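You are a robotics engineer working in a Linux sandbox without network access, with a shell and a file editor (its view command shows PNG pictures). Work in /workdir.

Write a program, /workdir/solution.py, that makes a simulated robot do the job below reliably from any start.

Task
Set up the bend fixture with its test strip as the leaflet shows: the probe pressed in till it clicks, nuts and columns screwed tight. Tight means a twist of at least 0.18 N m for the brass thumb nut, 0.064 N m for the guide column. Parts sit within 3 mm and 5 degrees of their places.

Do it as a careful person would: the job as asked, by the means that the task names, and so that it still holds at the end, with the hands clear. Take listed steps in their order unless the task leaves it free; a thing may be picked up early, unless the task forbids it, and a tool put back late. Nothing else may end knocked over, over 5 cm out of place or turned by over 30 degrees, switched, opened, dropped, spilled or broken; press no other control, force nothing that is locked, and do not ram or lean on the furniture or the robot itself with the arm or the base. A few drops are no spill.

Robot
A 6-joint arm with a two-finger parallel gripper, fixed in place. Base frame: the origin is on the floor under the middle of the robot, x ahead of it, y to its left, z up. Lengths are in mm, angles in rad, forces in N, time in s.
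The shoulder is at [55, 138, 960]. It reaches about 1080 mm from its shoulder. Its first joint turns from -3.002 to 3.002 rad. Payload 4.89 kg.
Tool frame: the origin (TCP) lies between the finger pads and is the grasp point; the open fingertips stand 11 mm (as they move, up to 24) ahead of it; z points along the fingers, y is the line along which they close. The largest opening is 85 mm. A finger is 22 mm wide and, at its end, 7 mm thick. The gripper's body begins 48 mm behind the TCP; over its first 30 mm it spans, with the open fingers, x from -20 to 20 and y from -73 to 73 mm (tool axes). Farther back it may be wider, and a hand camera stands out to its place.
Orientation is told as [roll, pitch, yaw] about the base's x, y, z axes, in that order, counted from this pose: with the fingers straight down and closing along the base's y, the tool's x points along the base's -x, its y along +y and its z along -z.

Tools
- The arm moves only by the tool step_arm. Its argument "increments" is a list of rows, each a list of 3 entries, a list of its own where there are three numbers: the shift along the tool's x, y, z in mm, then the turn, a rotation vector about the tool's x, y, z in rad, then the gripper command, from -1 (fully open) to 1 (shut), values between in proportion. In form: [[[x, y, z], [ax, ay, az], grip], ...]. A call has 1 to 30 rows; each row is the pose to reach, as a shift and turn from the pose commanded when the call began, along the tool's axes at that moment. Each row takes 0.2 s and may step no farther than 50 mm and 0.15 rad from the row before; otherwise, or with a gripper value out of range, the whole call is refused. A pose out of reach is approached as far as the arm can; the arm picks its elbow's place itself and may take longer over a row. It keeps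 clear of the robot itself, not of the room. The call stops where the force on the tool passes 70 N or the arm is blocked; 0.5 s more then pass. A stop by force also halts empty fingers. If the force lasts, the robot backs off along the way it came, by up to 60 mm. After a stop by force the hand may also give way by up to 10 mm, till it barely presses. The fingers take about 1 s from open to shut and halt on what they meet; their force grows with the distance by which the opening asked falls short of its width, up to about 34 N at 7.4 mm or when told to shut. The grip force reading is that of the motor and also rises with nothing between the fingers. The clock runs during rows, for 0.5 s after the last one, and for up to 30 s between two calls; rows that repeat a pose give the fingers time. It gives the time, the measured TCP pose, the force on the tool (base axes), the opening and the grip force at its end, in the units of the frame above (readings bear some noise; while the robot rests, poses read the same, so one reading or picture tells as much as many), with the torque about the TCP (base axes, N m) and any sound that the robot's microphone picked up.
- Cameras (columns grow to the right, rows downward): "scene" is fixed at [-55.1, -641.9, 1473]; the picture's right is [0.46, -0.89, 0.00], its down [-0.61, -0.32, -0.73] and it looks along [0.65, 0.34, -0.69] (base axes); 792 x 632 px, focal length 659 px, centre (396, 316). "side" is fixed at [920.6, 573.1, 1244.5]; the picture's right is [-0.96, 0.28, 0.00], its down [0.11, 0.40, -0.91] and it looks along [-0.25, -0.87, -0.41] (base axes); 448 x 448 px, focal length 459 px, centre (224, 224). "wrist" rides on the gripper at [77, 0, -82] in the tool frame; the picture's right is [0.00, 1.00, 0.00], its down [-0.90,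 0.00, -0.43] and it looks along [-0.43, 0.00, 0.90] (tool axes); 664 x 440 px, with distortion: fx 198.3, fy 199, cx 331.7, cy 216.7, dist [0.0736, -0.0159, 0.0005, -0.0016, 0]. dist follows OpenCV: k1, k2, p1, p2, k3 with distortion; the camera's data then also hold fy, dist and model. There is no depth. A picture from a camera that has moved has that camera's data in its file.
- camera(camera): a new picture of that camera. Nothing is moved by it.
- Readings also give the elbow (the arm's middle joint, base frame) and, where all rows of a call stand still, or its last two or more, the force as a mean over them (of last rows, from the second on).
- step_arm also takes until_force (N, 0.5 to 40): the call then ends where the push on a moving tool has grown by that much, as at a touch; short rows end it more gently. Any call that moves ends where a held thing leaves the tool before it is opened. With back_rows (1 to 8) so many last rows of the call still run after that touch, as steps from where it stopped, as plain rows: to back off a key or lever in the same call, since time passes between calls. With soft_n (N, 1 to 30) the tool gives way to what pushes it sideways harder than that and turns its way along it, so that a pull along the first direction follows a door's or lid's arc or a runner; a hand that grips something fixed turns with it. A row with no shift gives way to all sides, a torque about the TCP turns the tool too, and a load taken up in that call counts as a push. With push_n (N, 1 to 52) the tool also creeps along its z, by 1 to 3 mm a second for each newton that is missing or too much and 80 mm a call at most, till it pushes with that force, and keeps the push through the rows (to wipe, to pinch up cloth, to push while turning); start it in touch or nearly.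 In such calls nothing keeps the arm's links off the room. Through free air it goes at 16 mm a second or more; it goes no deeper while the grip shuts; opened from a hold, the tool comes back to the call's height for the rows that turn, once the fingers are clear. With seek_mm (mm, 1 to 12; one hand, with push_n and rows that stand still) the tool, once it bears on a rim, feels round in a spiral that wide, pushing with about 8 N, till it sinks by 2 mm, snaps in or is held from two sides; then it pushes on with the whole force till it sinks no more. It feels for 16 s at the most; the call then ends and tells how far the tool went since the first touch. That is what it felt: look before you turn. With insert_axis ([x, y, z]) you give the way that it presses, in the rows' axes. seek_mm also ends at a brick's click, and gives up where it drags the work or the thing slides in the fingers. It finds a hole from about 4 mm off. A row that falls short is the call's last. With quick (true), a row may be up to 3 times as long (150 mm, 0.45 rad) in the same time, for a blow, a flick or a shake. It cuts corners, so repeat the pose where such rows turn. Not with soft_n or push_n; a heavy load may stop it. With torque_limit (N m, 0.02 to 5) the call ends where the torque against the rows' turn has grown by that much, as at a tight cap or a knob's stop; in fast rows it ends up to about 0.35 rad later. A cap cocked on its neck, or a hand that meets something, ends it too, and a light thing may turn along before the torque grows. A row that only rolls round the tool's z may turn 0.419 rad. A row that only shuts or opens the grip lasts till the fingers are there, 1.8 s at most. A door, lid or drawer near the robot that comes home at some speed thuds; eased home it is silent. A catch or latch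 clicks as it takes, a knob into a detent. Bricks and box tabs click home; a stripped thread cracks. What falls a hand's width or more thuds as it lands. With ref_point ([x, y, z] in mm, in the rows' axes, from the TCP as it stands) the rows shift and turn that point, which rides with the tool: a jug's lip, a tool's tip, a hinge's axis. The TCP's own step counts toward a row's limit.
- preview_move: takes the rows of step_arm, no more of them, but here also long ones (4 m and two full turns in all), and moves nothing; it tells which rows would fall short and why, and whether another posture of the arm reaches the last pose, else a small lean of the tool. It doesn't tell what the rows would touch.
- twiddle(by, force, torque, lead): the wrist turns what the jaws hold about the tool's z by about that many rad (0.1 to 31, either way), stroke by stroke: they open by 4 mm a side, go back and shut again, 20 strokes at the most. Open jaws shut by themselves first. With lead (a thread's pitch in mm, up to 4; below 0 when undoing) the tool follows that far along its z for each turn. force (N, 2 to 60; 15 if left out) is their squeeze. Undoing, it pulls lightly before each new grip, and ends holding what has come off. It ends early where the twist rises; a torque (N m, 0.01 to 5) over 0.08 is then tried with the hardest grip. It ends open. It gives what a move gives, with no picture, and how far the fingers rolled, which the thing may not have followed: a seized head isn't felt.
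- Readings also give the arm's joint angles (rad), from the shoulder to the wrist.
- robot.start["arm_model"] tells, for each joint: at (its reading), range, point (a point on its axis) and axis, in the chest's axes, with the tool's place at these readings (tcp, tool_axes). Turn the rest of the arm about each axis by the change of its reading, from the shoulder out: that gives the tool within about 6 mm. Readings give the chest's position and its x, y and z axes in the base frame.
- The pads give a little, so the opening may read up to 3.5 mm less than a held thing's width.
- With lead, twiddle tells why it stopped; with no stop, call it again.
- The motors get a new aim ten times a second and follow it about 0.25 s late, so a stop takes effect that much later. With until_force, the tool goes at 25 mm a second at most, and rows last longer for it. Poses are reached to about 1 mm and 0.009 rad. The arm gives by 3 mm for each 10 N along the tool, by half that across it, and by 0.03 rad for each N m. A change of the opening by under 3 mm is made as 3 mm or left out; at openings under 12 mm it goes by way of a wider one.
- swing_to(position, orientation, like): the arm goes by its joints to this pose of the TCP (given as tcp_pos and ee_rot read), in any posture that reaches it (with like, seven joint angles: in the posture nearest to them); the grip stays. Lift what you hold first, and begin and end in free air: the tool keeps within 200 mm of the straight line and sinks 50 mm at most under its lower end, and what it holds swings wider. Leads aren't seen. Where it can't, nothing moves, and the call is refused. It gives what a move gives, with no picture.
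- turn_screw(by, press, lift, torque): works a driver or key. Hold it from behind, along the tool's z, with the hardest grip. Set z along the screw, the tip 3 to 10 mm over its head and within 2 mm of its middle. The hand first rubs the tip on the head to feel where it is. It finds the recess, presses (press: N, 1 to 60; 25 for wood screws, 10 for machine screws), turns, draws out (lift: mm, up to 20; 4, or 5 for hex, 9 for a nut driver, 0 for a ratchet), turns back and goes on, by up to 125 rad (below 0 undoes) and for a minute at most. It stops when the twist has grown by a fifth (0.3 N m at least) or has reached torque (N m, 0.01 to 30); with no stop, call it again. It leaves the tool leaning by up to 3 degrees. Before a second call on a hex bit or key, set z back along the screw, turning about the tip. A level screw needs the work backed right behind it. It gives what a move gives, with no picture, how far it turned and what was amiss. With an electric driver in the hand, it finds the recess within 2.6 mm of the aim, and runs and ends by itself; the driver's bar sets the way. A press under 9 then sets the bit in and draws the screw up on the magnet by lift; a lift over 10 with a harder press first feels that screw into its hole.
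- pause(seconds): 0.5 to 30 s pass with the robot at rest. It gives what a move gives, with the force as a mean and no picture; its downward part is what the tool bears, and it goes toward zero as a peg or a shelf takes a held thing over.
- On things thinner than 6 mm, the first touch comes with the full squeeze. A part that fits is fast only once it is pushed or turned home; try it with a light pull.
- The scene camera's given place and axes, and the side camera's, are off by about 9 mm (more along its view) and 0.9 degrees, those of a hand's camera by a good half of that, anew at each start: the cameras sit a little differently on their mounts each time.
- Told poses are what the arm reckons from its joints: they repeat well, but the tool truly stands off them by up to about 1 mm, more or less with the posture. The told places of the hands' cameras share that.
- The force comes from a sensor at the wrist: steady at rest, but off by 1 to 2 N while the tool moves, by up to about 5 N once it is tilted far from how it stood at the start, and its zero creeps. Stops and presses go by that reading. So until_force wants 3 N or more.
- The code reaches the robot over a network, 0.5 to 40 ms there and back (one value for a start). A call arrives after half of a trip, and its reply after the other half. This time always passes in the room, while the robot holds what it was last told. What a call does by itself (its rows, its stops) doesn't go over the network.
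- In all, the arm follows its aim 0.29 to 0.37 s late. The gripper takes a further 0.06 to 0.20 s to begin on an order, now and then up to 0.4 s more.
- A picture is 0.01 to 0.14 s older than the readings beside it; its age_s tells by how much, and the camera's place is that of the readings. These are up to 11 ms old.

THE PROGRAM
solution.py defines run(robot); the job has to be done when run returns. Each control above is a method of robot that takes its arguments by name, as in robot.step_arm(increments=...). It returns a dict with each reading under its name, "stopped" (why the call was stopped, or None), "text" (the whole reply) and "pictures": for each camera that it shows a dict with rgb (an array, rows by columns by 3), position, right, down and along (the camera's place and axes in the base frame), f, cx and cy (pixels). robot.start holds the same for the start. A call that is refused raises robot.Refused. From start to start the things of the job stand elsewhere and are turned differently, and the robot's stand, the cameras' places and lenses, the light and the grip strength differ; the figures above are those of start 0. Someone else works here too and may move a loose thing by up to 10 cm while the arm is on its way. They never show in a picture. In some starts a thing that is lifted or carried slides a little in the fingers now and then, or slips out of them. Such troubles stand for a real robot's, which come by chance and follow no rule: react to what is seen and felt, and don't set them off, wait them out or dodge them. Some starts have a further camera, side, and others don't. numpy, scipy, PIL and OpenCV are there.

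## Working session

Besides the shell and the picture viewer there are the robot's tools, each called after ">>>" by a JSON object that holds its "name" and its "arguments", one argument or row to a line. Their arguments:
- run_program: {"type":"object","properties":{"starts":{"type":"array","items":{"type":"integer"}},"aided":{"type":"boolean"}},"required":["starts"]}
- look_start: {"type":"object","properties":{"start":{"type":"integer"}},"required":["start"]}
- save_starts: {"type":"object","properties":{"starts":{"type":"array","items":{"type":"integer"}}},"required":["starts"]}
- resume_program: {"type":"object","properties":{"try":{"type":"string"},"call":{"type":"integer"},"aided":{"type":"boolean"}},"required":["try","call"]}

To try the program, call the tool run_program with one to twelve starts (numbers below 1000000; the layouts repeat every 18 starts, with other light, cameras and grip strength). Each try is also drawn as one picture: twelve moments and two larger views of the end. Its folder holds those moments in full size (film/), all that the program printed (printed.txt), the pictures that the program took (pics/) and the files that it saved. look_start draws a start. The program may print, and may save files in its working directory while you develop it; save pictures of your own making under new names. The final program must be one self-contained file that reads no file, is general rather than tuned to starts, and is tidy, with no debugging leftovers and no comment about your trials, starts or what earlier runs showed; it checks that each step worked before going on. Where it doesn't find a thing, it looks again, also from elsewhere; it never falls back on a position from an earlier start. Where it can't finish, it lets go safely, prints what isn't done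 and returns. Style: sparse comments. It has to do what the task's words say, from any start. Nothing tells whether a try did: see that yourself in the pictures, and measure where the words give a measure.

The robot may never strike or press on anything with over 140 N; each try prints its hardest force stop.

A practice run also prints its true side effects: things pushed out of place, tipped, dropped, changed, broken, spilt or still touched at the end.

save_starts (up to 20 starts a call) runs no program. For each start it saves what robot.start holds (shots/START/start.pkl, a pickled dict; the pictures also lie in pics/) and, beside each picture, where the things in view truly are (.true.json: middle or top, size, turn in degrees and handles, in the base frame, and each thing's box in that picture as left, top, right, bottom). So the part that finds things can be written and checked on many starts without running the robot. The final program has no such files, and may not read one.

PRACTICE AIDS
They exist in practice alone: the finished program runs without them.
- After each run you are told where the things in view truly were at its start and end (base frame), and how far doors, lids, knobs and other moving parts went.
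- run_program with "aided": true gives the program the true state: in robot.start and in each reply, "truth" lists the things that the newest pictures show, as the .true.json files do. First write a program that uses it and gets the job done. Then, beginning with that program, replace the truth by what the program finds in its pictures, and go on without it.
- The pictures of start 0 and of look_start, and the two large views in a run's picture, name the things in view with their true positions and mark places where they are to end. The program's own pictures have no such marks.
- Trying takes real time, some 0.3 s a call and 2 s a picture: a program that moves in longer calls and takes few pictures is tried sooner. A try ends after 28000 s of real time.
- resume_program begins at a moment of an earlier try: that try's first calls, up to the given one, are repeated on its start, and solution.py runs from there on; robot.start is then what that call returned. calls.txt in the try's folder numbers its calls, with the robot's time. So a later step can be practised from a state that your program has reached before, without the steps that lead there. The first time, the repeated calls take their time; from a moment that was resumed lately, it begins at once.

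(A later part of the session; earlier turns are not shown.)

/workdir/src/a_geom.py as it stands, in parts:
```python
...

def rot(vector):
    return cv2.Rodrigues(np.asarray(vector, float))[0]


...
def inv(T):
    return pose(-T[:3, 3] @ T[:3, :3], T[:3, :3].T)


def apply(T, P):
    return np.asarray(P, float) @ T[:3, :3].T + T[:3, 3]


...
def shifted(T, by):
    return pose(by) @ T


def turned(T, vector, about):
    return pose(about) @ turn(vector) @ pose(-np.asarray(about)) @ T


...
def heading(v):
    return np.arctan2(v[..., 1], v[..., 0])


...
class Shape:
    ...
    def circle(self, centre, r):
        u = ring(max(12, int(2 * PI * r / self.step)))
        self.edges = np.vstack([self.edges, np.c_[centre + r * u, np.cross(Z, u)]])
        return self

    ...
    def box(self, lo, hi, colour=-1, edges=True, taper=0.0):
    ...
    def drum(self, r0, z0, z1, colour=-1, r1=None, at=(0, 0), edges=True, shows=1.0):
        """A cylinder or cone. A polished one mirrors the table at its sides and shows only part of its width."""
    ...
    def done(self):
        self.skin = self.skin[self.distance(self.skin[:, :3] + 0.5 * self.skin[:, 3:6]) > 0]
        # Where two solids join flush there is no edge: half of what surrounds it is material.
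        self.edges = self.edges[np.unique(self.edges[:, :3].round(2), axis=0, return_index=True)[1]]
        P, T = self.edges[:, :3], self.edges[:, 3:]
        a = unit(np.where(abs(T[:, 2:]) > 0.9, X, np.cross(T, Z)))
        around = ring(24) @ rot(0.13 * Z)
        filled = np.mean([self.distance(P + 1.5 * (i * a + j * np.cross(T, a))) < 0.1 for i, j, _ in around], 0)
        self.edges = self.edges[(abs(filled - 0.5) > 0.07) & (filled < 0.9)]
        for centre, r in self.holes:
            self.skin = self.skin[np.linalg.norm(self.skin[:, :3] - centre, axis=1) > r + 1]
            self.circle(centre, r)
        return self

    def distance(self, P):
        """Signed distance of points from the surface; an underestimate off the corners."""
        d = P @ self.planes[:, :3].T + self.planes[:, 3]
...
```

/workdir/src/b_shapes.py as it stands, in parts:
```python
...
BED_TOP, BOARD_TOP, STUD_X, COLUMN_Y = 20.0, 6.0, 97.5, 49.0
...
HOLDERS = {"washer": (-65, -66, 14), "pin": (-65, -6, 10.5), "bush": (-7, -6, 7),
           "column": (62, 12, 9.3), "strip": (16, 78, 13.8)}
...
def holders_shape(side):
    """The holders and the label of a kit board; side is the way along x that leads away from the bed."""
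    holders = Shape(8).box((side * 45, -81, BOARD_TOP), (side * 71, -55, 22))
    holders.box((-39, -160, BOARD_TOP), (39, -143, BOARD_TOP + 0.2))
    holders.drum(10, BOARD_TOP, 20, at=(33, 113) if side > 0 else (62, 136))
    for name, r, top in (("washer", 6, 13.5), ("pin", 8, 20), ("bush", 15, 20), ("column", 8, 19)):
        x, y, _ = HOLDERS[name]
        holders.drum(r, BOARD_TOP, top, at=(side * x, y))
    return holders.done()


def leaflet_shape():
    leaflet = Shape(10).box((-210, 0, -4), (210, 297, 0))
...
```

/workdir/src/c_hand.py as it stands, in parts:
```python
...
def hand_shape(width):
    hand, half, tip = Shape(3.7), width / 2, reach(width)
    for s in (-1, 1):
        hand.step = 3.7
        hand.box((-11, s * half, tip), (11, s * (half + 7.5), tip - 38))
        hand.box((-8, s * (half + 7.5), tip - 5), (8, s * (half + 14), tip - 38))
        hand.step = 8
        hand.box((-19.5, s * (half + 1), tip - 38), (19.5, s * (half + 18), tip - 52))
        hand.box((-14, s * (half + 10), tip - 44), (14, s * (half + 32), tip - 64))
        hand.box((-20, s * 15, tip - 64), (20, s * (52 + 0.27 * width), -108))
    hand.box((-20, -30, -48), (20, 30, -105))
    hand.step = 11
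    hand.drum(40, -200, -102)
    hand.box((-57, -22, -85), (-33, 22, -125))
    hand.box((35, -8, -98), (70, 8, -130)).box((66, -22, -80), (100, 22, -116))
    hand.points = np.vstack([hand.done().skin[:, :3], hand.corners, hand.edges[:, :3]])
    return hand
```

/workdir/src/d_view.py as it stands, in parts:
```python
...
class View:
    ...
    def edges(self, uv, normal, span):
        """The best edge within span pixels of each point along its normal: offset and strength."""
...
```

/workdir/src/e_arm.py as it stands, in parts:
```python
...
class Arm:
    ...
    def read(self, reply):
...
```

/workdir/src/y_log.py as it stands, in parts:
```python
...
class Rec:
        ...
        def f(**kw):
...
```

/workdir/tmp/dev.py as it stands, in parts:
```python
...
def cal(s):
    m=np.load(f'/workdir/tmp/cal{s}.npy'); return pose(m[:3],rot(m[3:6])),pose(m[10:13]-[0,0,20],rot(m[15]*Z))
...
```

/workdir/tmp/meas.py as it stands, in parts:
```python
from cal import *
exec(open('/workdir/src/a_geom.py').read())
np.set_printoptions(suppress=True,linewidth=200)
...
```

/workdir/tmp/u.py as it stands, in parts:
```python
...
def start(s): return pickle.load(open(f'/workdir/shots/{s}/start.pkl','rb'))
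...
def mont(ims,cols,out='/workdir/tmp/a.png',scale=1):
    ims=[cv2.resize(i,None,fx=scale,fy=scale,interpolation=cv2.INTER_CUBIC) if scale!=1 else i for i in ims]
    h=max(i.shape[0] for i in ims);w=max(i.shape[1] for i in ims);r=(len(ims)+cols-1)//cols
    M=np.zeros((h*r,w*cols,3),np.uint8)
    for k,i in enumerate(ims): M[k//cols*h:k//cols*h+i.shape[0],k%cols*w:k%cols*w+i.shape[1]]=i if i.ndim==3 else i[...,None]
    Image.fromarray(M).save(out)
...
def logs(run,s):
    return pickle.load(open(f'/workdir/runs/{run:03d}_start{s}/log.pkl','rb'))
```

```bash
cd /workdir; cat tmp/dev.py tmp/u.py tmp/t7.py tmp/r7.sh tmp/truth.py; cat tmp/e2lib.py; cat tmp/e3.py
```

```text
import sys,os,glob,time; sys.path.insert(0,'/workdir/tmp')
from u import *
from truth import truth
for f in sorted(glob.glob('/workdir/src/[a-w]_*.py')): exec(compile(open(f).read(),f,'exec'))
np.set_printoptions(suppress=True,linewidth=200,precision=2)
KIND={'bend fixture bed':'bed','support block':'block','thick washer':'washer','support roller':'roller','stop pin':'pin','bronze bush':'bush','brass test strip':'strip','loading head':'head','load pad':'pad','deflection probe':'probe','brass thumb nut':'nut','guide column':'column'}
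SHAPES={k:v.shape for k,v in KINDS.items()};SHAPES['bed']=BED
def cal(s):
    m=np.load(f'/workdir/tmp/cal{s}.npy'); return pose(m[:3],rot(m[3:6])),pose(m[10:13]-[0,0,20],rot(m[15]*Z))
def mkview(c,mount):
    v=View(c,mount,c['read']['grip_width']) if c.get('cam','wrist')=='wrist' else View(c); v.tag=c['tag']; return v
def sviews(s,tags=('sur',)):
    return [mkview(c,cal(s)[0]) for c in logs(4 if s<3 else 5 if s<15 else 6,s) if c['tag'] in tags]
def tpose(t):
    k=KIND[t['name']];S=SHAPES[k];R=rot(np.radians(t['yaw'])*Z)
    if k=='roller': R=R@rot(PI/2*X)
    elif t['tilt']>170: R=R@rot(PI*X)
    return pose(t['centre'],R)@pose(-S.centre)
def over(v,items,centre,r,size=300,others=()):
    u=v.project(np.array([centre,centre+v.pose[:3,0]*r],float)); rp=max(8,int(abs(u[1,0]-u[0,0]))); k=size/(2*rp); o=u[0]-rp
    im=cv2.warpAffine(v.rgb,np.array([[k,0,-o[0]*k],[0,k,-o[1]*k]]),(size,size),flags=cv2.INTER_CUBIC).clip(0,255).astype(np.uint8)
    for S,T in items:
        for q in (v.contour(S,T,others)[1]-o)*k: cv2.circle(im,(int(round(q[0]*4)),int(round(q[1]*4))),4,(255,0,255),-1,cv2.LINE_AA,2)
    return im
def whole(v,items,k=1.5):
    im=v.rgb.copy(); im[~v.free]=im[~v.free]*.8+[40,0,0]; im=cv2.resize(im.clip(0,255).astype(np.uint8),None,fx=k,fy=k,interpolation=cv2.INTER_CUBIC)
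    for S,T in items:
        for q in (v.contour(S,T)[1]+.5)*k-.5: cv2.circle(im,(int(round(q[0]*4)),int(round(q[1]*4))),2,(255,0,255),-1,cv2.LINE_AA,2)
    return im
import pickle,numpy as np,json,cv2
from PIL import Image
def start(s): return pickle.load(open(f'/workdir/shots/{s}/start.pkl','rb'))
def ray(c,u,v):
    if c.get('dist') is not None:
        K=np.array([[c['f'],0,c['cx']],[0,c['fy'],c['cy']],[0,0,1]])
        x,y=cv2.undistortPointsIter(np.array([[[u,v]]],float),K,np.array(c['dist'],float),None,None,(3,50,1e-9))[0,0]
    else: x,y=(u-c['cx'])/c['f'],(v-c['cy'])/c['f']
    d=x*np.array(c['right'])+y*np.array(c['down'])+np.array(c['along'])
    return np.array(c['position'],float),d/np.linalg.norm(d)
def onz(c,u,v,z):
    o,d=ray(c,u,v); return o+d*(z-o[2])/d[2]
def tri(rs):
    A=sum(np.eye(3)-np.outer(d,d) for o,d in rs); b=sum((np.eye(3)-np.outer(d,d))@o for o,d in rs)
    return np.linalg.solve(A,b)
def mont(ims,cols,out='/workdir/tmp/a.png',scale=1):
    ims=[cv2.resize(i,None,fx=scale,fy=scale,interpolation=cv2.INTER_CUBIC) if scale!=1 else i for i in ims]
    h=max(i.shape[0] for i in ims);w=max(i.shape[1] for i in ims);r=(len(ims)+cols-1)//cols
    M=np.zeros((h*r,w*cols,3),np.uint8)
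    for k,i in enumerate(ims): M[k//cols*h:k//cols*h+i.shape[0],k%cols*w:k%cols*w+i.shape[1]]=i if i.ndim==3 else i[...,None]
    Image.fromarray(M).save(out)
def log(run):
    import glob
    return pickle.load(open(glob.glob(f'/workdir/runs/{run:03d}_*/**/log.pkl',recursive=True)[0],'rb'))
def proj(c,P):
    P=np.atleast_2d(P)-c['position']; X=P@np.array([c['right'],c['down'],c['along']]).T
    K=np.array([[c['f'],0,c['cx']],[0,c.get('fy',c['f']),c['cy']],[0,0,1]])
    return cv2.projectPoints(X.astype(float),np.zeros(3),np.zeros(3),K,np.array(c.get('dist',np.zeros(5)),float))[0][:,0]
def crop(im,u,v,r):
    return cv2.getRectSubPix(im,(2*r,2*r),(int(u)-.5,int(v)-.5))
def logs(run,s):
    return pickle.load(open(f'/workdir/runs/{run:03d}_start{s}/log.pkl','rb'))
from dev import *
NEED=['probe','strip','head','pad']+2*['block','washer','nut','roller','pin','column','bush']
def go(s):
    m,bed=cal(s); V=sviews(s,('first','cal','sur'));V=V[:3]+V[8:];B=Bench(bed);t=time.time()
    B.chart(V);t1=time.time()-t
    miss=list(NEED)
    for p in B.parts:
        if p.kind.name in miss: miss.remove(p.kind.name)
    nh=len(B.parts)
    for p in B.search(miss,V): miss.remove(p.kind.name)
    o=f'{s} {t1:.0f}s {time.time()-t:.0f}s held{nh} miss{miss} front{B.inland(np.zeros(3)):.0f} L{edge_support(LEAFLET,B.leaflet.pose,V):.2f}|'
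    for i,p in enumerate(B.parts):
        n=p.kind.name;tr=[np.array(t['centre'])-p.middle for t in truth(s) if KIND.get(t['name'])==n]
        e=min([np.linalg.norm(d) for d in tr]+[999]);sc=B.score(p.kind,p.pose,closest(V,p.middle,4),B.others(p))
        if sc<.4 or (e>3 and n not in('column','nut')): o+=f' {n}:{sc:.2f}'+(f'/{e:.0f}mm' if e>3 and n!='column' else '')
    for n in ('pad','block','roller'):
        tr=[np.array(t['centre']) for t in truth(s) if KIND.get(t['name'])==n];S=SHAPES[n]
        D=[(sc,float(m),[np.linalg.norm(apply(T,S.centre)-c) for c in tr]) for k,m,sc,T in DBG if k==n]
        o+=f'\n    {n} '*(n=='pad')+' '.join('%.2f/%.2f'%max([d[:2] for d in D if d[2][i]<10]+[(0,0)]) for i in range(len(tr)))+' F%.2f/%.2f | '%max([d[:2] for d in D if min(d[2]+[99])>10]+[(0,0)])
    DBG.clear()
    print(o,flush=True)
    pickle.dump(([(p.kind.name,p.pose) for p in B.parts],[f.pose for f in [B.leaflet]+B.boards],B.outline),open(f'w{s}.pkl','wb'))
for s in sys.argv[1:]: go(int(s))
export OMP_NUM_THREADS=1 OPENBLAS_NUM_THREADS=1; python3 $1 0 1 2 3 4 5 6 7 8 > o1 2>&1 & python3 $1 9 10 11 12 13 14 15 16 17 > o2 2>&1; wait; cat o1 o2
import json,glob,numpy as np
def truth(s):
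    T=[]
    for f in sorted(glob.glob(f'/workdir/shots/{s}/pics/*.true.json')):
        for t in json.load(open(f))['things']:
            if not any(u['name']==t['name'] and u.get('centre')==t.get('centre') for u in T): T.append(t)
    return T
class Q:
    def __init__(s,r):
        s.r=r; s.A=A=Arm(r); A.mount=pose([1.68,-.62,-2.84],rot(np.radians([.085,-.04,-.532]))); s.bed=pose([589.55,-244.53,740.7],rot(np.radians(-134.83)*Z))
        A.look(); A.resync()
    def true(s,k,near):
        s.r.camera(camera='scene')
        return min([shifted(tpose(t),[-.5,-.5,.7]) for t in s.r.truth if KIND[t['name']]==k],key=lambda T:np.linalg.norm(T[:2,3]-near))
    def pick(s,k,T,grasp,w,slack=(20,20,20,.01,.01,.5)):
        A=s.A;S=SHAPES[k];s.r.tag=k;print('PICK',k,s.r.n)
        G=grasp(T);A.opening=w+14;up=shifted(G,[0,0,45])
        travel(A,shifted(up@pose((-70,0,0)),[0,0,30])); v1=A.look(); travel(A,up,0); v2=A.look()
        T=fit(S,T,[v1,v2],slack=slack); print(k,T[:3,3],T[:3,2],edge_support(S,T,[v1,v2]))
        return s.take(k,T,grasp(T))
    def take(s,k,T,G):
        A=s.A;exact(A,G);A.grip(0);H=inv(A.pose)@T;H[1,3]=(inv(G)@T)[1,3];print('width',A.width);A.line(shifted(G,[0,0,40]),8);v=A.look()
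        F=inv(v.tool)@fit(SHAPES[k],v.tool@H,[v],slack=(1,1,.3,.01,.01,.01));print('inhand',F[:3,3]-H[:3,3]);return H
    def over(s,G,h):
        A=s.A;travel(A,shifted(G,[0,0,h+12]),max(900,G[2,3]+h+20));A.look();exact(A,shifted(G,[0,0,h+1.5]));print('goal',G[:3,3]-np.mean(A.offsets,0),'err',(A.pose-G)[:2,3])
    def down(s,G,f=5,more=3):
        A=s.A;A.line(shifted(A.aim,[0,0,G[2,3]-more-A.aim[2,3]]),1.5,until_force=f);d=A.pose[2,3]-G[2,3];print('above goal',round(d,1));return d
    def seat(s,G):
        if s.down(G)>2.5:
            s.A.rows([s.A.aim]*3,push_n=8,seek_mm=3);s.down(G)
    def leave(s,w,h=40):
        A=s.A;A.look();A.grip(w+8);A.line(shifted(A.aim,[0,0,h]));A.look()
class Q:
    def __init__(s,r):
        s.r=r; s.A=A=Arm(r); A.mount=pose([1.68,-.62,-2.84],rot(np.radians([.085,-.04,-.532]))); s.bed=pose([589.55,-244.53,740.7],rot(np.radians(-134.83)*Z))
        A.look(); A.resync()
    def true(s,k,near):
        s.r.camera(camera='scene')
        return min([shifted(tpose(t),[-.5,-.5,.7]) for t in s.r.truth if KIND[t['name']]==k],key=lambda T:np.linalg.norm(T[:2,3]-near))
    def pick(s,k,T,grasp,w,slack=(20,20,20,.01,.01,.5)):
        A=s.A;S=SHAPES[k];s.r.tag=k;print('PICK',k,s.r.n)
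        G=grasp(T);A.opening=w+14;up=shifted(G,[0,0,45])
        travel(A,shifted(up@pose((-70,0,0)),[0,0,30])); v1=A.look(); travel(A,up,0); v2=A.look()
        T=fit(S,T,[v1,v2],slack=slack); print(k,T[:3,3],T[:3,2],edge_support(S,T,[v1,v2]))
        return s.take(k,T,grasp(T))
    def take(s,k,T,G):
        A=s.A;exact(A,G);A.grip(0);H=inv(A.pose)@T;H[1,3]=(inv(G)@T)[1,3];print('width',A.width);A.line(shifted(G,[0,0,40]),8);v=A.look()
        F=inv(v.tool)@fit(SHAPES[k],v.tool@H,[v],slack=(1,1,.3,.01,.01,.01));print('inhand',F[:3,3]-H[:3,3]);return H
    def over(s,G,h):
        A=s.A;travel(A,shifted(G,[0,0,h+12]),max(900,G[2,3]+h+20));A.look();exact(A,shifted(G,[0,0,h+1.5]));print('goal',G[:3,3]-np.mean(A.offsets,0),'err',(A.pose-G)[:2,3])
    def down(s,G,f=5,more=3):
        A=s.A;A.line(shifted(A.aim,[0,0,G[2,3]-more-A.aim[2,3]]),1.5,until_force=f);d=A.pose[2,3]-G[2,3];print('above goal',round(d,1));return d
    def seat(s,G):
        if s.down(G)>2.5:
            s.A.rows([s.A.aim]*3,push_n=8,seek_mm=3);s.down(G)
    def leave(s,w,h=40):
        A=s.A;A.look();A.grip(w+8);A.line(shifted(A.aim,[0,0,h]));A.look()
def near(a,b=-.8): return a if abs(wrap(a-b))<1.6 else wrap(a+PI)
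def roll(A,to,**kw):
    by=to-A.reply['joint angles'][6];k=int(abs(by)/.41)+1;return A.rows([A.aim@turn(by*(j+1)/k*Z) for j in range(k)],**kw)
def main(r):
    q=Q(r);A=q.A;bed=q.bed;by=heading(bed[:3,0])
    for sx,sy in ((1,1),(-1,-1)):
        b=q.true('bush',apply(bed,[sx*300,0,0])[:2]);T=pose(b[:3,3]+bed[:3,:3]@[sx*69,18,2])
        H=q.pick('column',T,lambda T:tool(apply(T,[0,0,82+reach(16)]),-.8),16)
        G=tool(apply(bed,[0,sy*49,11+82+reach(16)]),-.8);travel(A,shifted(G,[0,0,25]),1000);roll(A,-2.9);G[:3,:3]=tool([0,0,0],heading(-A.aim[:3,0]))[:3,:3]
        q.over(G,11);q.down(G);A.look()
        A.rows([A.aim]*3,push_n=6,seek_mm=3);A.look()
        roll(A,2.9,push_n=4,torque_limit=.08);A.look()
        for i in range(4):
            A.read(r.twiddle(by=25,force=15,torque=.14,lead=1.25));A.look()
            if 'twist' in A.reply['text']: break
        A.resync();A.opening=30;A.line(shifted(A.aim,[0,0,50]));A.look()
    T=q.true('head',(421,-588))
    H=q.pick('head',T,lambda T:T@tool([0,0,15+reach(36)],PI/2),36,slack=(20,20,20,.1,.1,.5))
    G=min([bed@pose((0,0,20),rot(a*Z))@inv(H) for a in (0,PI)],key=lambda G:abs(A.kinematics.solve(G)[0][5]));travel(A,shifted(G,[0,0,120]),940);q.over(G,88);q.seat(G);q.leave(36,100)
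    for sy,p in ((1,(369,-443)),(-1,(789,-23))):
        T=q.true('bush',p)
        H=q.pick('bush',T,lambda T:tool(apply(T,[0,0,15+reach(30)]),-.8),30)
        G=tool(apply(bed,[0,sy*49,36+15+reach(30)]),-.8);travel(A,shifted(G,[0,0,120]),940);q.over(G,85);q.seat(G);q.leave(30,100)
    T=q.true('pad',(548,-438))
    H=q.pick('pad',T,lambda T:tool(apply(T,[0,0,11+reach(26)]),-.8),26)
    G=tool(apply(bed,[0,0,40+11+reach(26)]),-.8);travel(A,shifted(G,[0,0,120]),940);q.over(G,13);q.seat(G);q.leave(26,100)
    for a in (-2.4,-.8,.8,2):
        travel(A,tool(apply(bed,[0,0,140]),a),0);A.look()
```

View /workdir/start0/pics/000_scene.png

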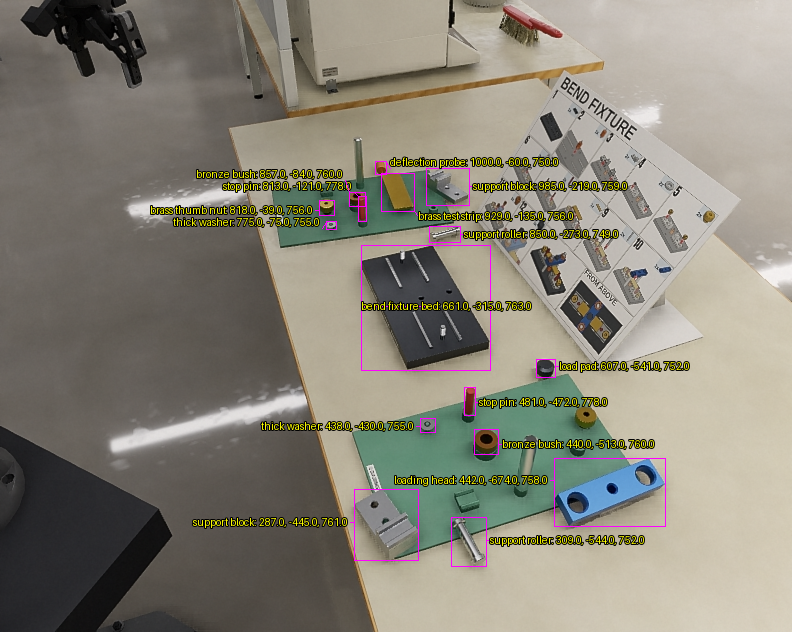

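```bash
cd /workdir/tmp; cat > t9.py <<'E'
from dev import *
L=logs(12,6)
W=[c for c in L if c['cam']=='wrist']
mont([c['rgb'] for c in W[-4:]],2)
print(start(0)['arm_model'])
print(start(0).keys())
E
python3 t9.py; ls ../runs/012_start6; tail -5 ../runs/012_start6/calls.txt | cut -c1-300; cat e1.py
```

```text
{'at': [0.0391, 0.09879, 0.0, 1.62961, 1.72823, 1.57027, 0.03822], 'range': [[-2.96706, 2.96706], [-1.65806, 1.95477], [0.0, 0.0], [0.03491, 2.86234], [-1.15192, 4.76475], [-2.96706, 2.96706], [-3.05433, 3.05433]], 'point': [[60.0, 0.0, 0.0], [54.6, 137.9, 0.0], [54.6, 137.9, 0.0], [101.6, 8.6, 422.9], [488.5, 23.8, 361.4], [483.5, 150.7, 361.4], [583.4, 154.7, 261.3]], 'axis': [[0.0, 0.0, 1.0], [-0.0392, 0.9992, 0.0], [0.0, 0.0, 0.0], [-0.0392, 0.9992, 0.0], [0.0392, -0.9992, 0.0], [-0.9992, -0.0392, 0.0003], [-0.0003, 0.0005, -1.0]], 'slides': [False, False, False, False, False, False, False], 'tcp': [583.4, 154.7, 119.3], 'tool_axes': [[-1.0, -0.001, 0.0003], [-0.001, 1.0, 0.0005], [-0.0003, 0.0005, -1.0]]}
dict_keys(['stopped', 'text', 't', 'tcp_pos', 'ee_rot', 'force', 'wrist_torque', 'grip_width', 'gripper_force', 'joint angles', 'elbow', 'chest position', 'chest axes', 'pictures', 'arm_model'])
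calls.txt
film
film.png
log.pkl
pics
printed.txt
solution.py
147 434.3 s camera
148 438.0 s step_arm
149 438.0 s camera
150 441.1 s step_arm
151 441.1 s camera
def main(r):
    A=Arm(r); A.mount=pose([1.68,-.62,-2.84],rot(np.radians([.085,-.04,-.532]))); bed=pose([589.55,-244.53,740.7],rot(np.radians(-134.83)*Z))
    A.look(); print(A.kinematics.solve(A.pose)[0],r.start['joint angles'])
    TT=[(KIND[t['name']],shifted(tpose(t),[-.5,-.5,.7])) for t in r.start['truth']]
    g=lambda k:[T for n,T in TT if n==k][-1]
    sc=r.start['pictures']['scene']
    for k,T,ztip,w,yaw in (('pin',g('pin'),35,12,-.8),('bush',g('bush'),16,30,-.8),('column',bed@pose((365.5,2,9)),87,16,-.8),('head',g('head'),17,36,np.radians(10)),('nut',g('nut'),10,28,.8),('pad',g('pad'),12,26,-.8),('block',g('block'),1.5,40,np.radians(-120))):
        S=SHAPES[k]; r.tag=k
        G=tool(apply(T,[0,0,ztip+reach(w)]),yaw)
        A.opening=w+16
        up=shifted(G,[0,0,45])
        travel(A,shifted(up@pose((-70,0,0)),[0,0,30])); v1=A.look(); travel(A,up,0); v2=A.look()
        T=fit(S,T,[v1,v2]); print(k,T[:3,3],T[:3,2])
        G=tool(apply(T,[-5 if k=='block' else 0,0,ztip+reach(w)]),yaw)
        exact(A,G); print(A.pose[:3,3]-G[:3,3]); r.verbose=True; A.grip(0); A.line(shifted(G,[0,0,40]),8,hold=2); r.verbose=False; r.tag=k+'held'; A.look()
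        travel(A,tool([330,-400,1150],-.8),960)
        p=sc['position']+190*sc['along']; yy=sc['along'] if k=='block' else np.cross(-sc['right'],sc['along'])
        zz=sc['right']; yy=unit(yy)*(1 if k=='block' else -1)
        H=pose(p-zz*25,Rotation.from_matrix(np.array([np.cross(yy,zz),yy,zz]).T).as_matrix())
        if abs(A.kinematics.solve(H)[0][5])>1.6: H=H@turn(PI*Z)
        print(A.kinematics.solve(H)[0])
        travel(A,H,0); r.tag=k+'show'; r.camera(camera='scene')
        if k in('head','block'):
            travel(A,H@turn(PI/2*Z*-np.sign(A.kinematics.solve(H)[0][5])),0); r.camera(camera='scene')
        travel(A,tool([330,-400,1150],-.8),0)
        travel(A,shifted(G,[0,0,30]),960); r.tag=k+'back'; A.look(); exact(A,shifted(G,[0,0,18]))
        A.line(shifted(G,[0,0,-3]),2,until_force=4); A.grip(w+16); A.line(up)
```

View /workdir/tmp/a.png

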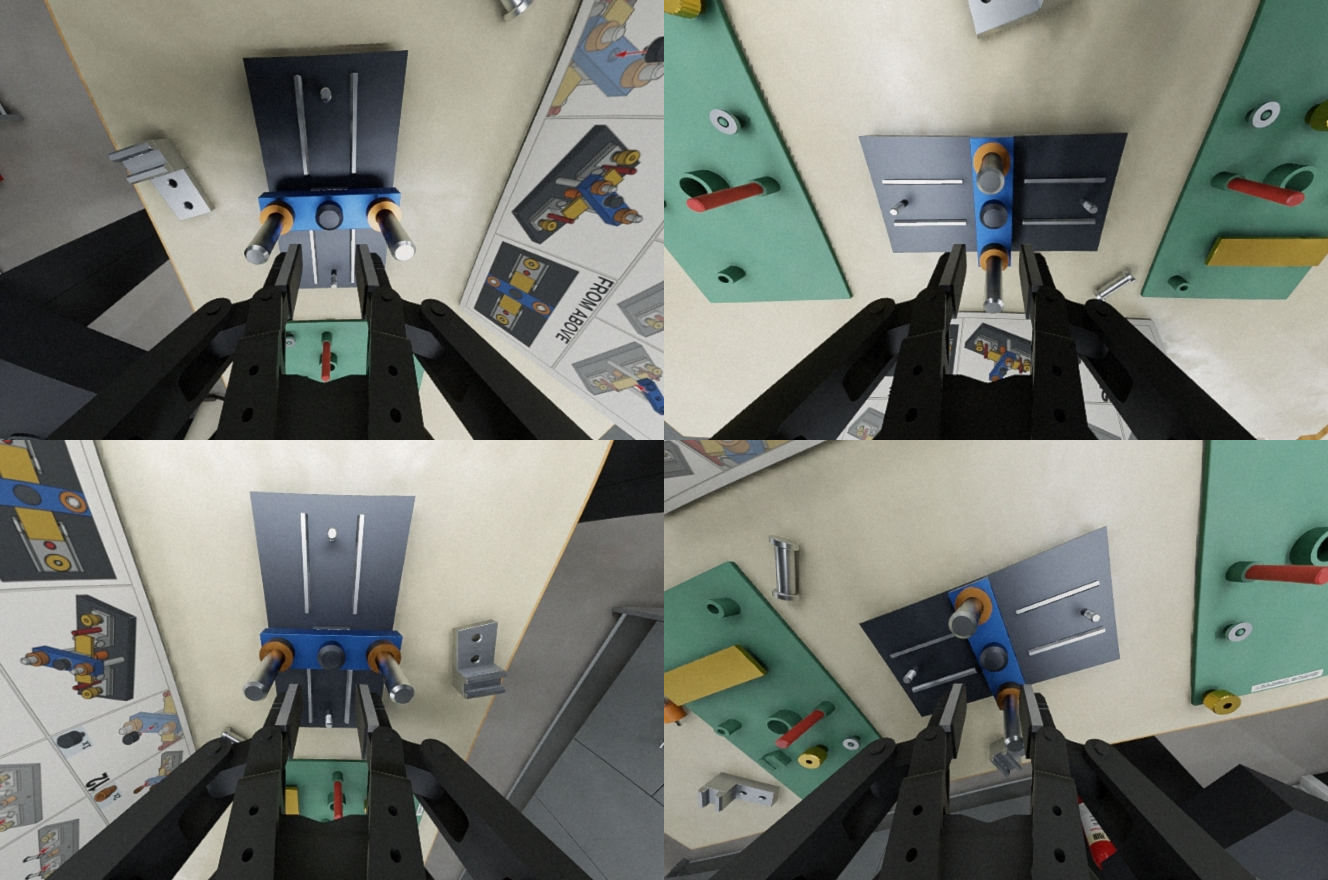

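```bash
cd /workdir/tmp; cat > t9.py <<'E'
from dev import *
L=logs(11,6)
W=[c for c in L if c['cam']=='wrist' and c['tag']=='strip']
print(len(W),len(hand_shape(30).points),len(hand_shape(30).skin))
mont([c['rgb'] for c in W[:4]],2)
E
python3 t9.py; grep -h twiddle ../runs/011_start6/printed.txt ../runs/012_start6/printed.txt | cut -c1-420 | head -6; grep -h seek ../runs/009_start6/printed.txt ../runs/012_start6/printed.txt | cut -c1-520 | head -4
```

```text
6 2171 1421
  #63 t528.6 twiddle {'by': 6, 'force': 15, 'torque': 0.3, 'lead': 1.25} p[521.5, -312.4, 805.9] r[-0.001, 0.007, -0.437] F[-0.13, -0.08, 1.56] M[0.03, -0.03, -0.02] w41.6 g0.0 fingers rolled: 0.122 | strokes: 2 | stopped: the twist at the wrist rose to the torque asked for
  #24 t101.2 twiddle {'by': 25, 'force': 15, 'torque': 0.14, 'lead': 1.25} p[625.1, -278.8, 858.5] r[-0.004, -0.017, 2.878] F[0.31, -0.31, 1.59] M[0.06, 0.07, 0.01] w24.8 g0.0 fingers rolled: 15.533 | strokes: 6
  #26 t143.9 twiddle {'by': 25, 'force': 15, 'torque': 0.14, 'lead': 1.25} p[625.2, -278.8, 857.7] r[0.003, 0.002, -0.002] F[-0.09, 0.38, 1.28] M[0.0, -0.02, 0.0] w24.8 g0.0 fingers rolled: 3.77 | strokes: 5 | stopped: the twist at the wrist rose to the torque asked for
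  #52 t244.1 twiddle {'by': 25, 'force': 15, 'torque': 0.14, 'lead': 1.25} p[555.3, -208.9, 857.4] r[0.002, 0.005, 2.909] F[0.07, 0.48, 0.84] M[0.0, 0.02, 0.0] w24.8 g0.1 fingers rolled: 15.533 | strokes: 6
  #54 t278.9 twiddle {'by': 25, 'force': 15, 'torque': 0.14, 'lead': 1.25} p[555.7, -209.1, 857.0] r[0.002, -0.018, -1.143] F[0.03, -0.84, 0.57] M[0.12, 0.0, 0.01] w24.8 g0.1 fingers rolled: 3.595 | strokes: 4 | stopped: the twist at the wrist rose to the torque asked for
  #20 t33.1 step_arm {'push_n': 6, 'seek_mm': 3} p[624.6, -278.5, 861.1] r[0.002, 0.004, 2.225] F[-0.9, 0.53, 5.48] M[-0.03, 0.02, -0.01] w15.5 g43.3 the tool went since the first touch: [-0.1, 0.0, 0.0] | stopped in row 3: it sank and bears again, or is held from two sides; the commanded pose is now the measured one
  #48 t175.9 step_arm {'push_n': 6, 'seek_mm': 3} p[555.6, -209.4, 861.2] r[-0.002, 0.009, 2.253] F[-0.31, 0.27, 5.93] M[-0.16, -0.07, 0.02] w15.5 g44.1 the tool went since the first touch: [-0.1, 0.0, 0.0] | stopped in row 3: it sank and bears again, or is held from two sides; the commanded pose is now the measured one
  #138 t422.4 step_arm {'push_n': 8, 'seek_mm': 3} p[589.0, -242.4, 815.5] r[-0.009, -0.019, -0.794] F[-0.34, 0.71, 8.04] M[-0.04, 0.04, 0.01] w25.7 g44.0 the tool went since the first touch: [-1.2, 1.1, 0.1] | stopped in row 3: it sank and bears again, or is held from two sides; the commanded pose is now the measured one
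```

View /workdir/tmp/a.png

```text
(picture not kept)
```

```bash
cd /workdir; cp -r src tmp/src_old
python3 - <<'E'
import re
p='/workdir/src/a_geom.py'; s=open(p).read()
s=s.replace('''            self.circle(centre, r)
        return self

    def distance''','''            self.circle(centre, r)
        self.points = np.vstack([self.skin[:, :3], self.edges[:, :3], self.corners])
        return self

    def distance''')
s=s.replace('''def turned(T, vector''','''def raised(T, by):
    return shifted(T, by * Z)


def turned(T, vector''')
s=s.replace('''def rot(vector):''','''def dot(a, b):
    return (a * b).sum(-1)


def rot(vector):''')
open(p,'w').write(s)
p='/workdir/src/b_shapes.py'; s=open(p).read()
s=s.replace('''        holders.drum(r, BOARD_TOP, top, at=(side * x, y))
''','''        holders.drum(r, BOARD_TOP, top, at=(side * x, y))
    if side < 0:
        x, y, z = HOLDERS["strip"]
        holders.box((-x - 45, y - 12, BOARD_TOP), (-x + 45, y + 12, z))
''')
open(p,'w').write(s)
p='/workdir/src/c_hand.py'; s=open(p).read()
s=s.replace('''    hand.points = np.vstack([hand.done().skin[:, :3], hand.corners, hand.edges[:, :3]])
    return hand''','''    ahead = hand.done().points[:, 2] > tip - 39
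    hand.fingers, hand.body = hand.points[ahead], hand.points[~ahead]
    return hand''')
open(p,'w').write(s)
E
cd tmp; python3 - <<'E'
from dev import *
for s in range(18):
    parts,fr,out=pickle.load(open(f'w{s}.pkl','rb')); bed=cal(s)[1]
    print(s,bed[:2,3].round(),[apply(inv(bed),T[:3,3]).round().tolist() for n,T in parts if n=='strip'],out.ravel(), [(apply(inv(bed),f[:3,3])[:2].round().tolist(), round(float(np.degrees(heading((inv(bed)@f)[:3,0]))))) for f in fr[1:]])
E
```

```text
0 [ 661. -315.] [[-316.0, 62.0, 14.0]] [-720. -217.  723.  377.] [([-309.0, -18.0], -6), ([304.0, -10.0], 0)]
1 [ 660. -314.] [[-336.0, 57.0, 14.0]] [-720. -217.  723.  293.] [([-312.0, -20.0], 6), ([303.0, -12.0], 1)]
2 [ 625. -210.] [[-342.0, 72.0, 14.0]] [-423. -217.  723.  362.] [([-327.0, -7.0], 0), ([305.0, -10.0], 0)]
3 [ 662. -245.] [[-306.0, 67.0, 14.0]] [-720. -217.  723.  341.] [([-306.0, -12.0], -11), ([305.0, -9.0], 0)]
4 [ 766. -279.] [[-334.0, 72.0, 14.0]] [-720. -217.  723.  317.] [([-322.0, -9.0], -2), ([305.0, -11.0], 0)]
5 [ 732. -314.] [[-320.0, 70.0, 14.0]] [-720. -217.  720.  293.] [([-304.0, -9.0], 0), ([304.0, -11.0], 0)]
6 [ 590. -245.] [[-320.0, 69.0, 14.0]] [-720. -217.  723.  431.] [([-304.0, -10.0], 0), ([304.0, -11.0], 0)]
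7 [ 626. -210.] [[-320.0, 69.0, 14.0]] [-723. -217.  723.  410.] [([-304.0, -10.0], 0), ([305.0, -10.0], 0)]
8 [ 662. -315.] [[-323.0, 50.0, 14.0]] [-720. -217.  723.  332.] [([-312.0, -29.0], -3), ([305.0, -12.0], 0)]
9 [ 627. -210.] [[-327.0, 61.0, 14.0]] [-720. -217.  723.  329.] [([-310.0, -18.0], 0), ([307.0, -12.0], 0)]
10 [ 521. -244.] [[-320.0, 68.0, 14.0]] [-723. -217.  723.  443.] [([-304.0, -11.0], 0), ([305.0, -9.0], 0)]
11 [ 697. -278.] [[-331.0, 50.0, 14.0]] [-720. -217.  723.  380.] [([-312.0, -27.0], 2), ([305.0, -11.0], 0)]
12 [ 591. -246.] [[-324.0, 62.0, 14.0]] [-720. -217.  723.  497.] [([-324.0, -17.0], -12), ([305.0, -9.0], 0)]
13 [ 766. -278.] [[-318.0, 50.0, 14.0]] [-720. -217.  720.  356.] [([-306.0, -30.0], -3), ([304.0, -12.0], 0)]
14 [ 662. -242.] [[-320.0, 68.0, 14.0]] [-723. -217.  723.  398.] [([-304.0, -9.0], 0), ([305.0, -11.0], 0)]
15 [ 660. -313.] [[-339.0, 75.0, 14.0]] [-720. -217.  723.  335.] [([-324.0, -5.0], 0), ([305.0, -10.0], 0)]
16 [ 625. -280.] [[-321.0, 73.0, 14.0]] [-720. -217.  720.  383.] [([-309.0, -6.0], -3), ([305.0, -9.0], 0)]
17 [ 553. -279.] [[-320.0, 67.0, 14.0]] [-720. -217.  720.  497.] [([-304.0, -11.0], 0), ([305.0, -9.0], 0)]
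```

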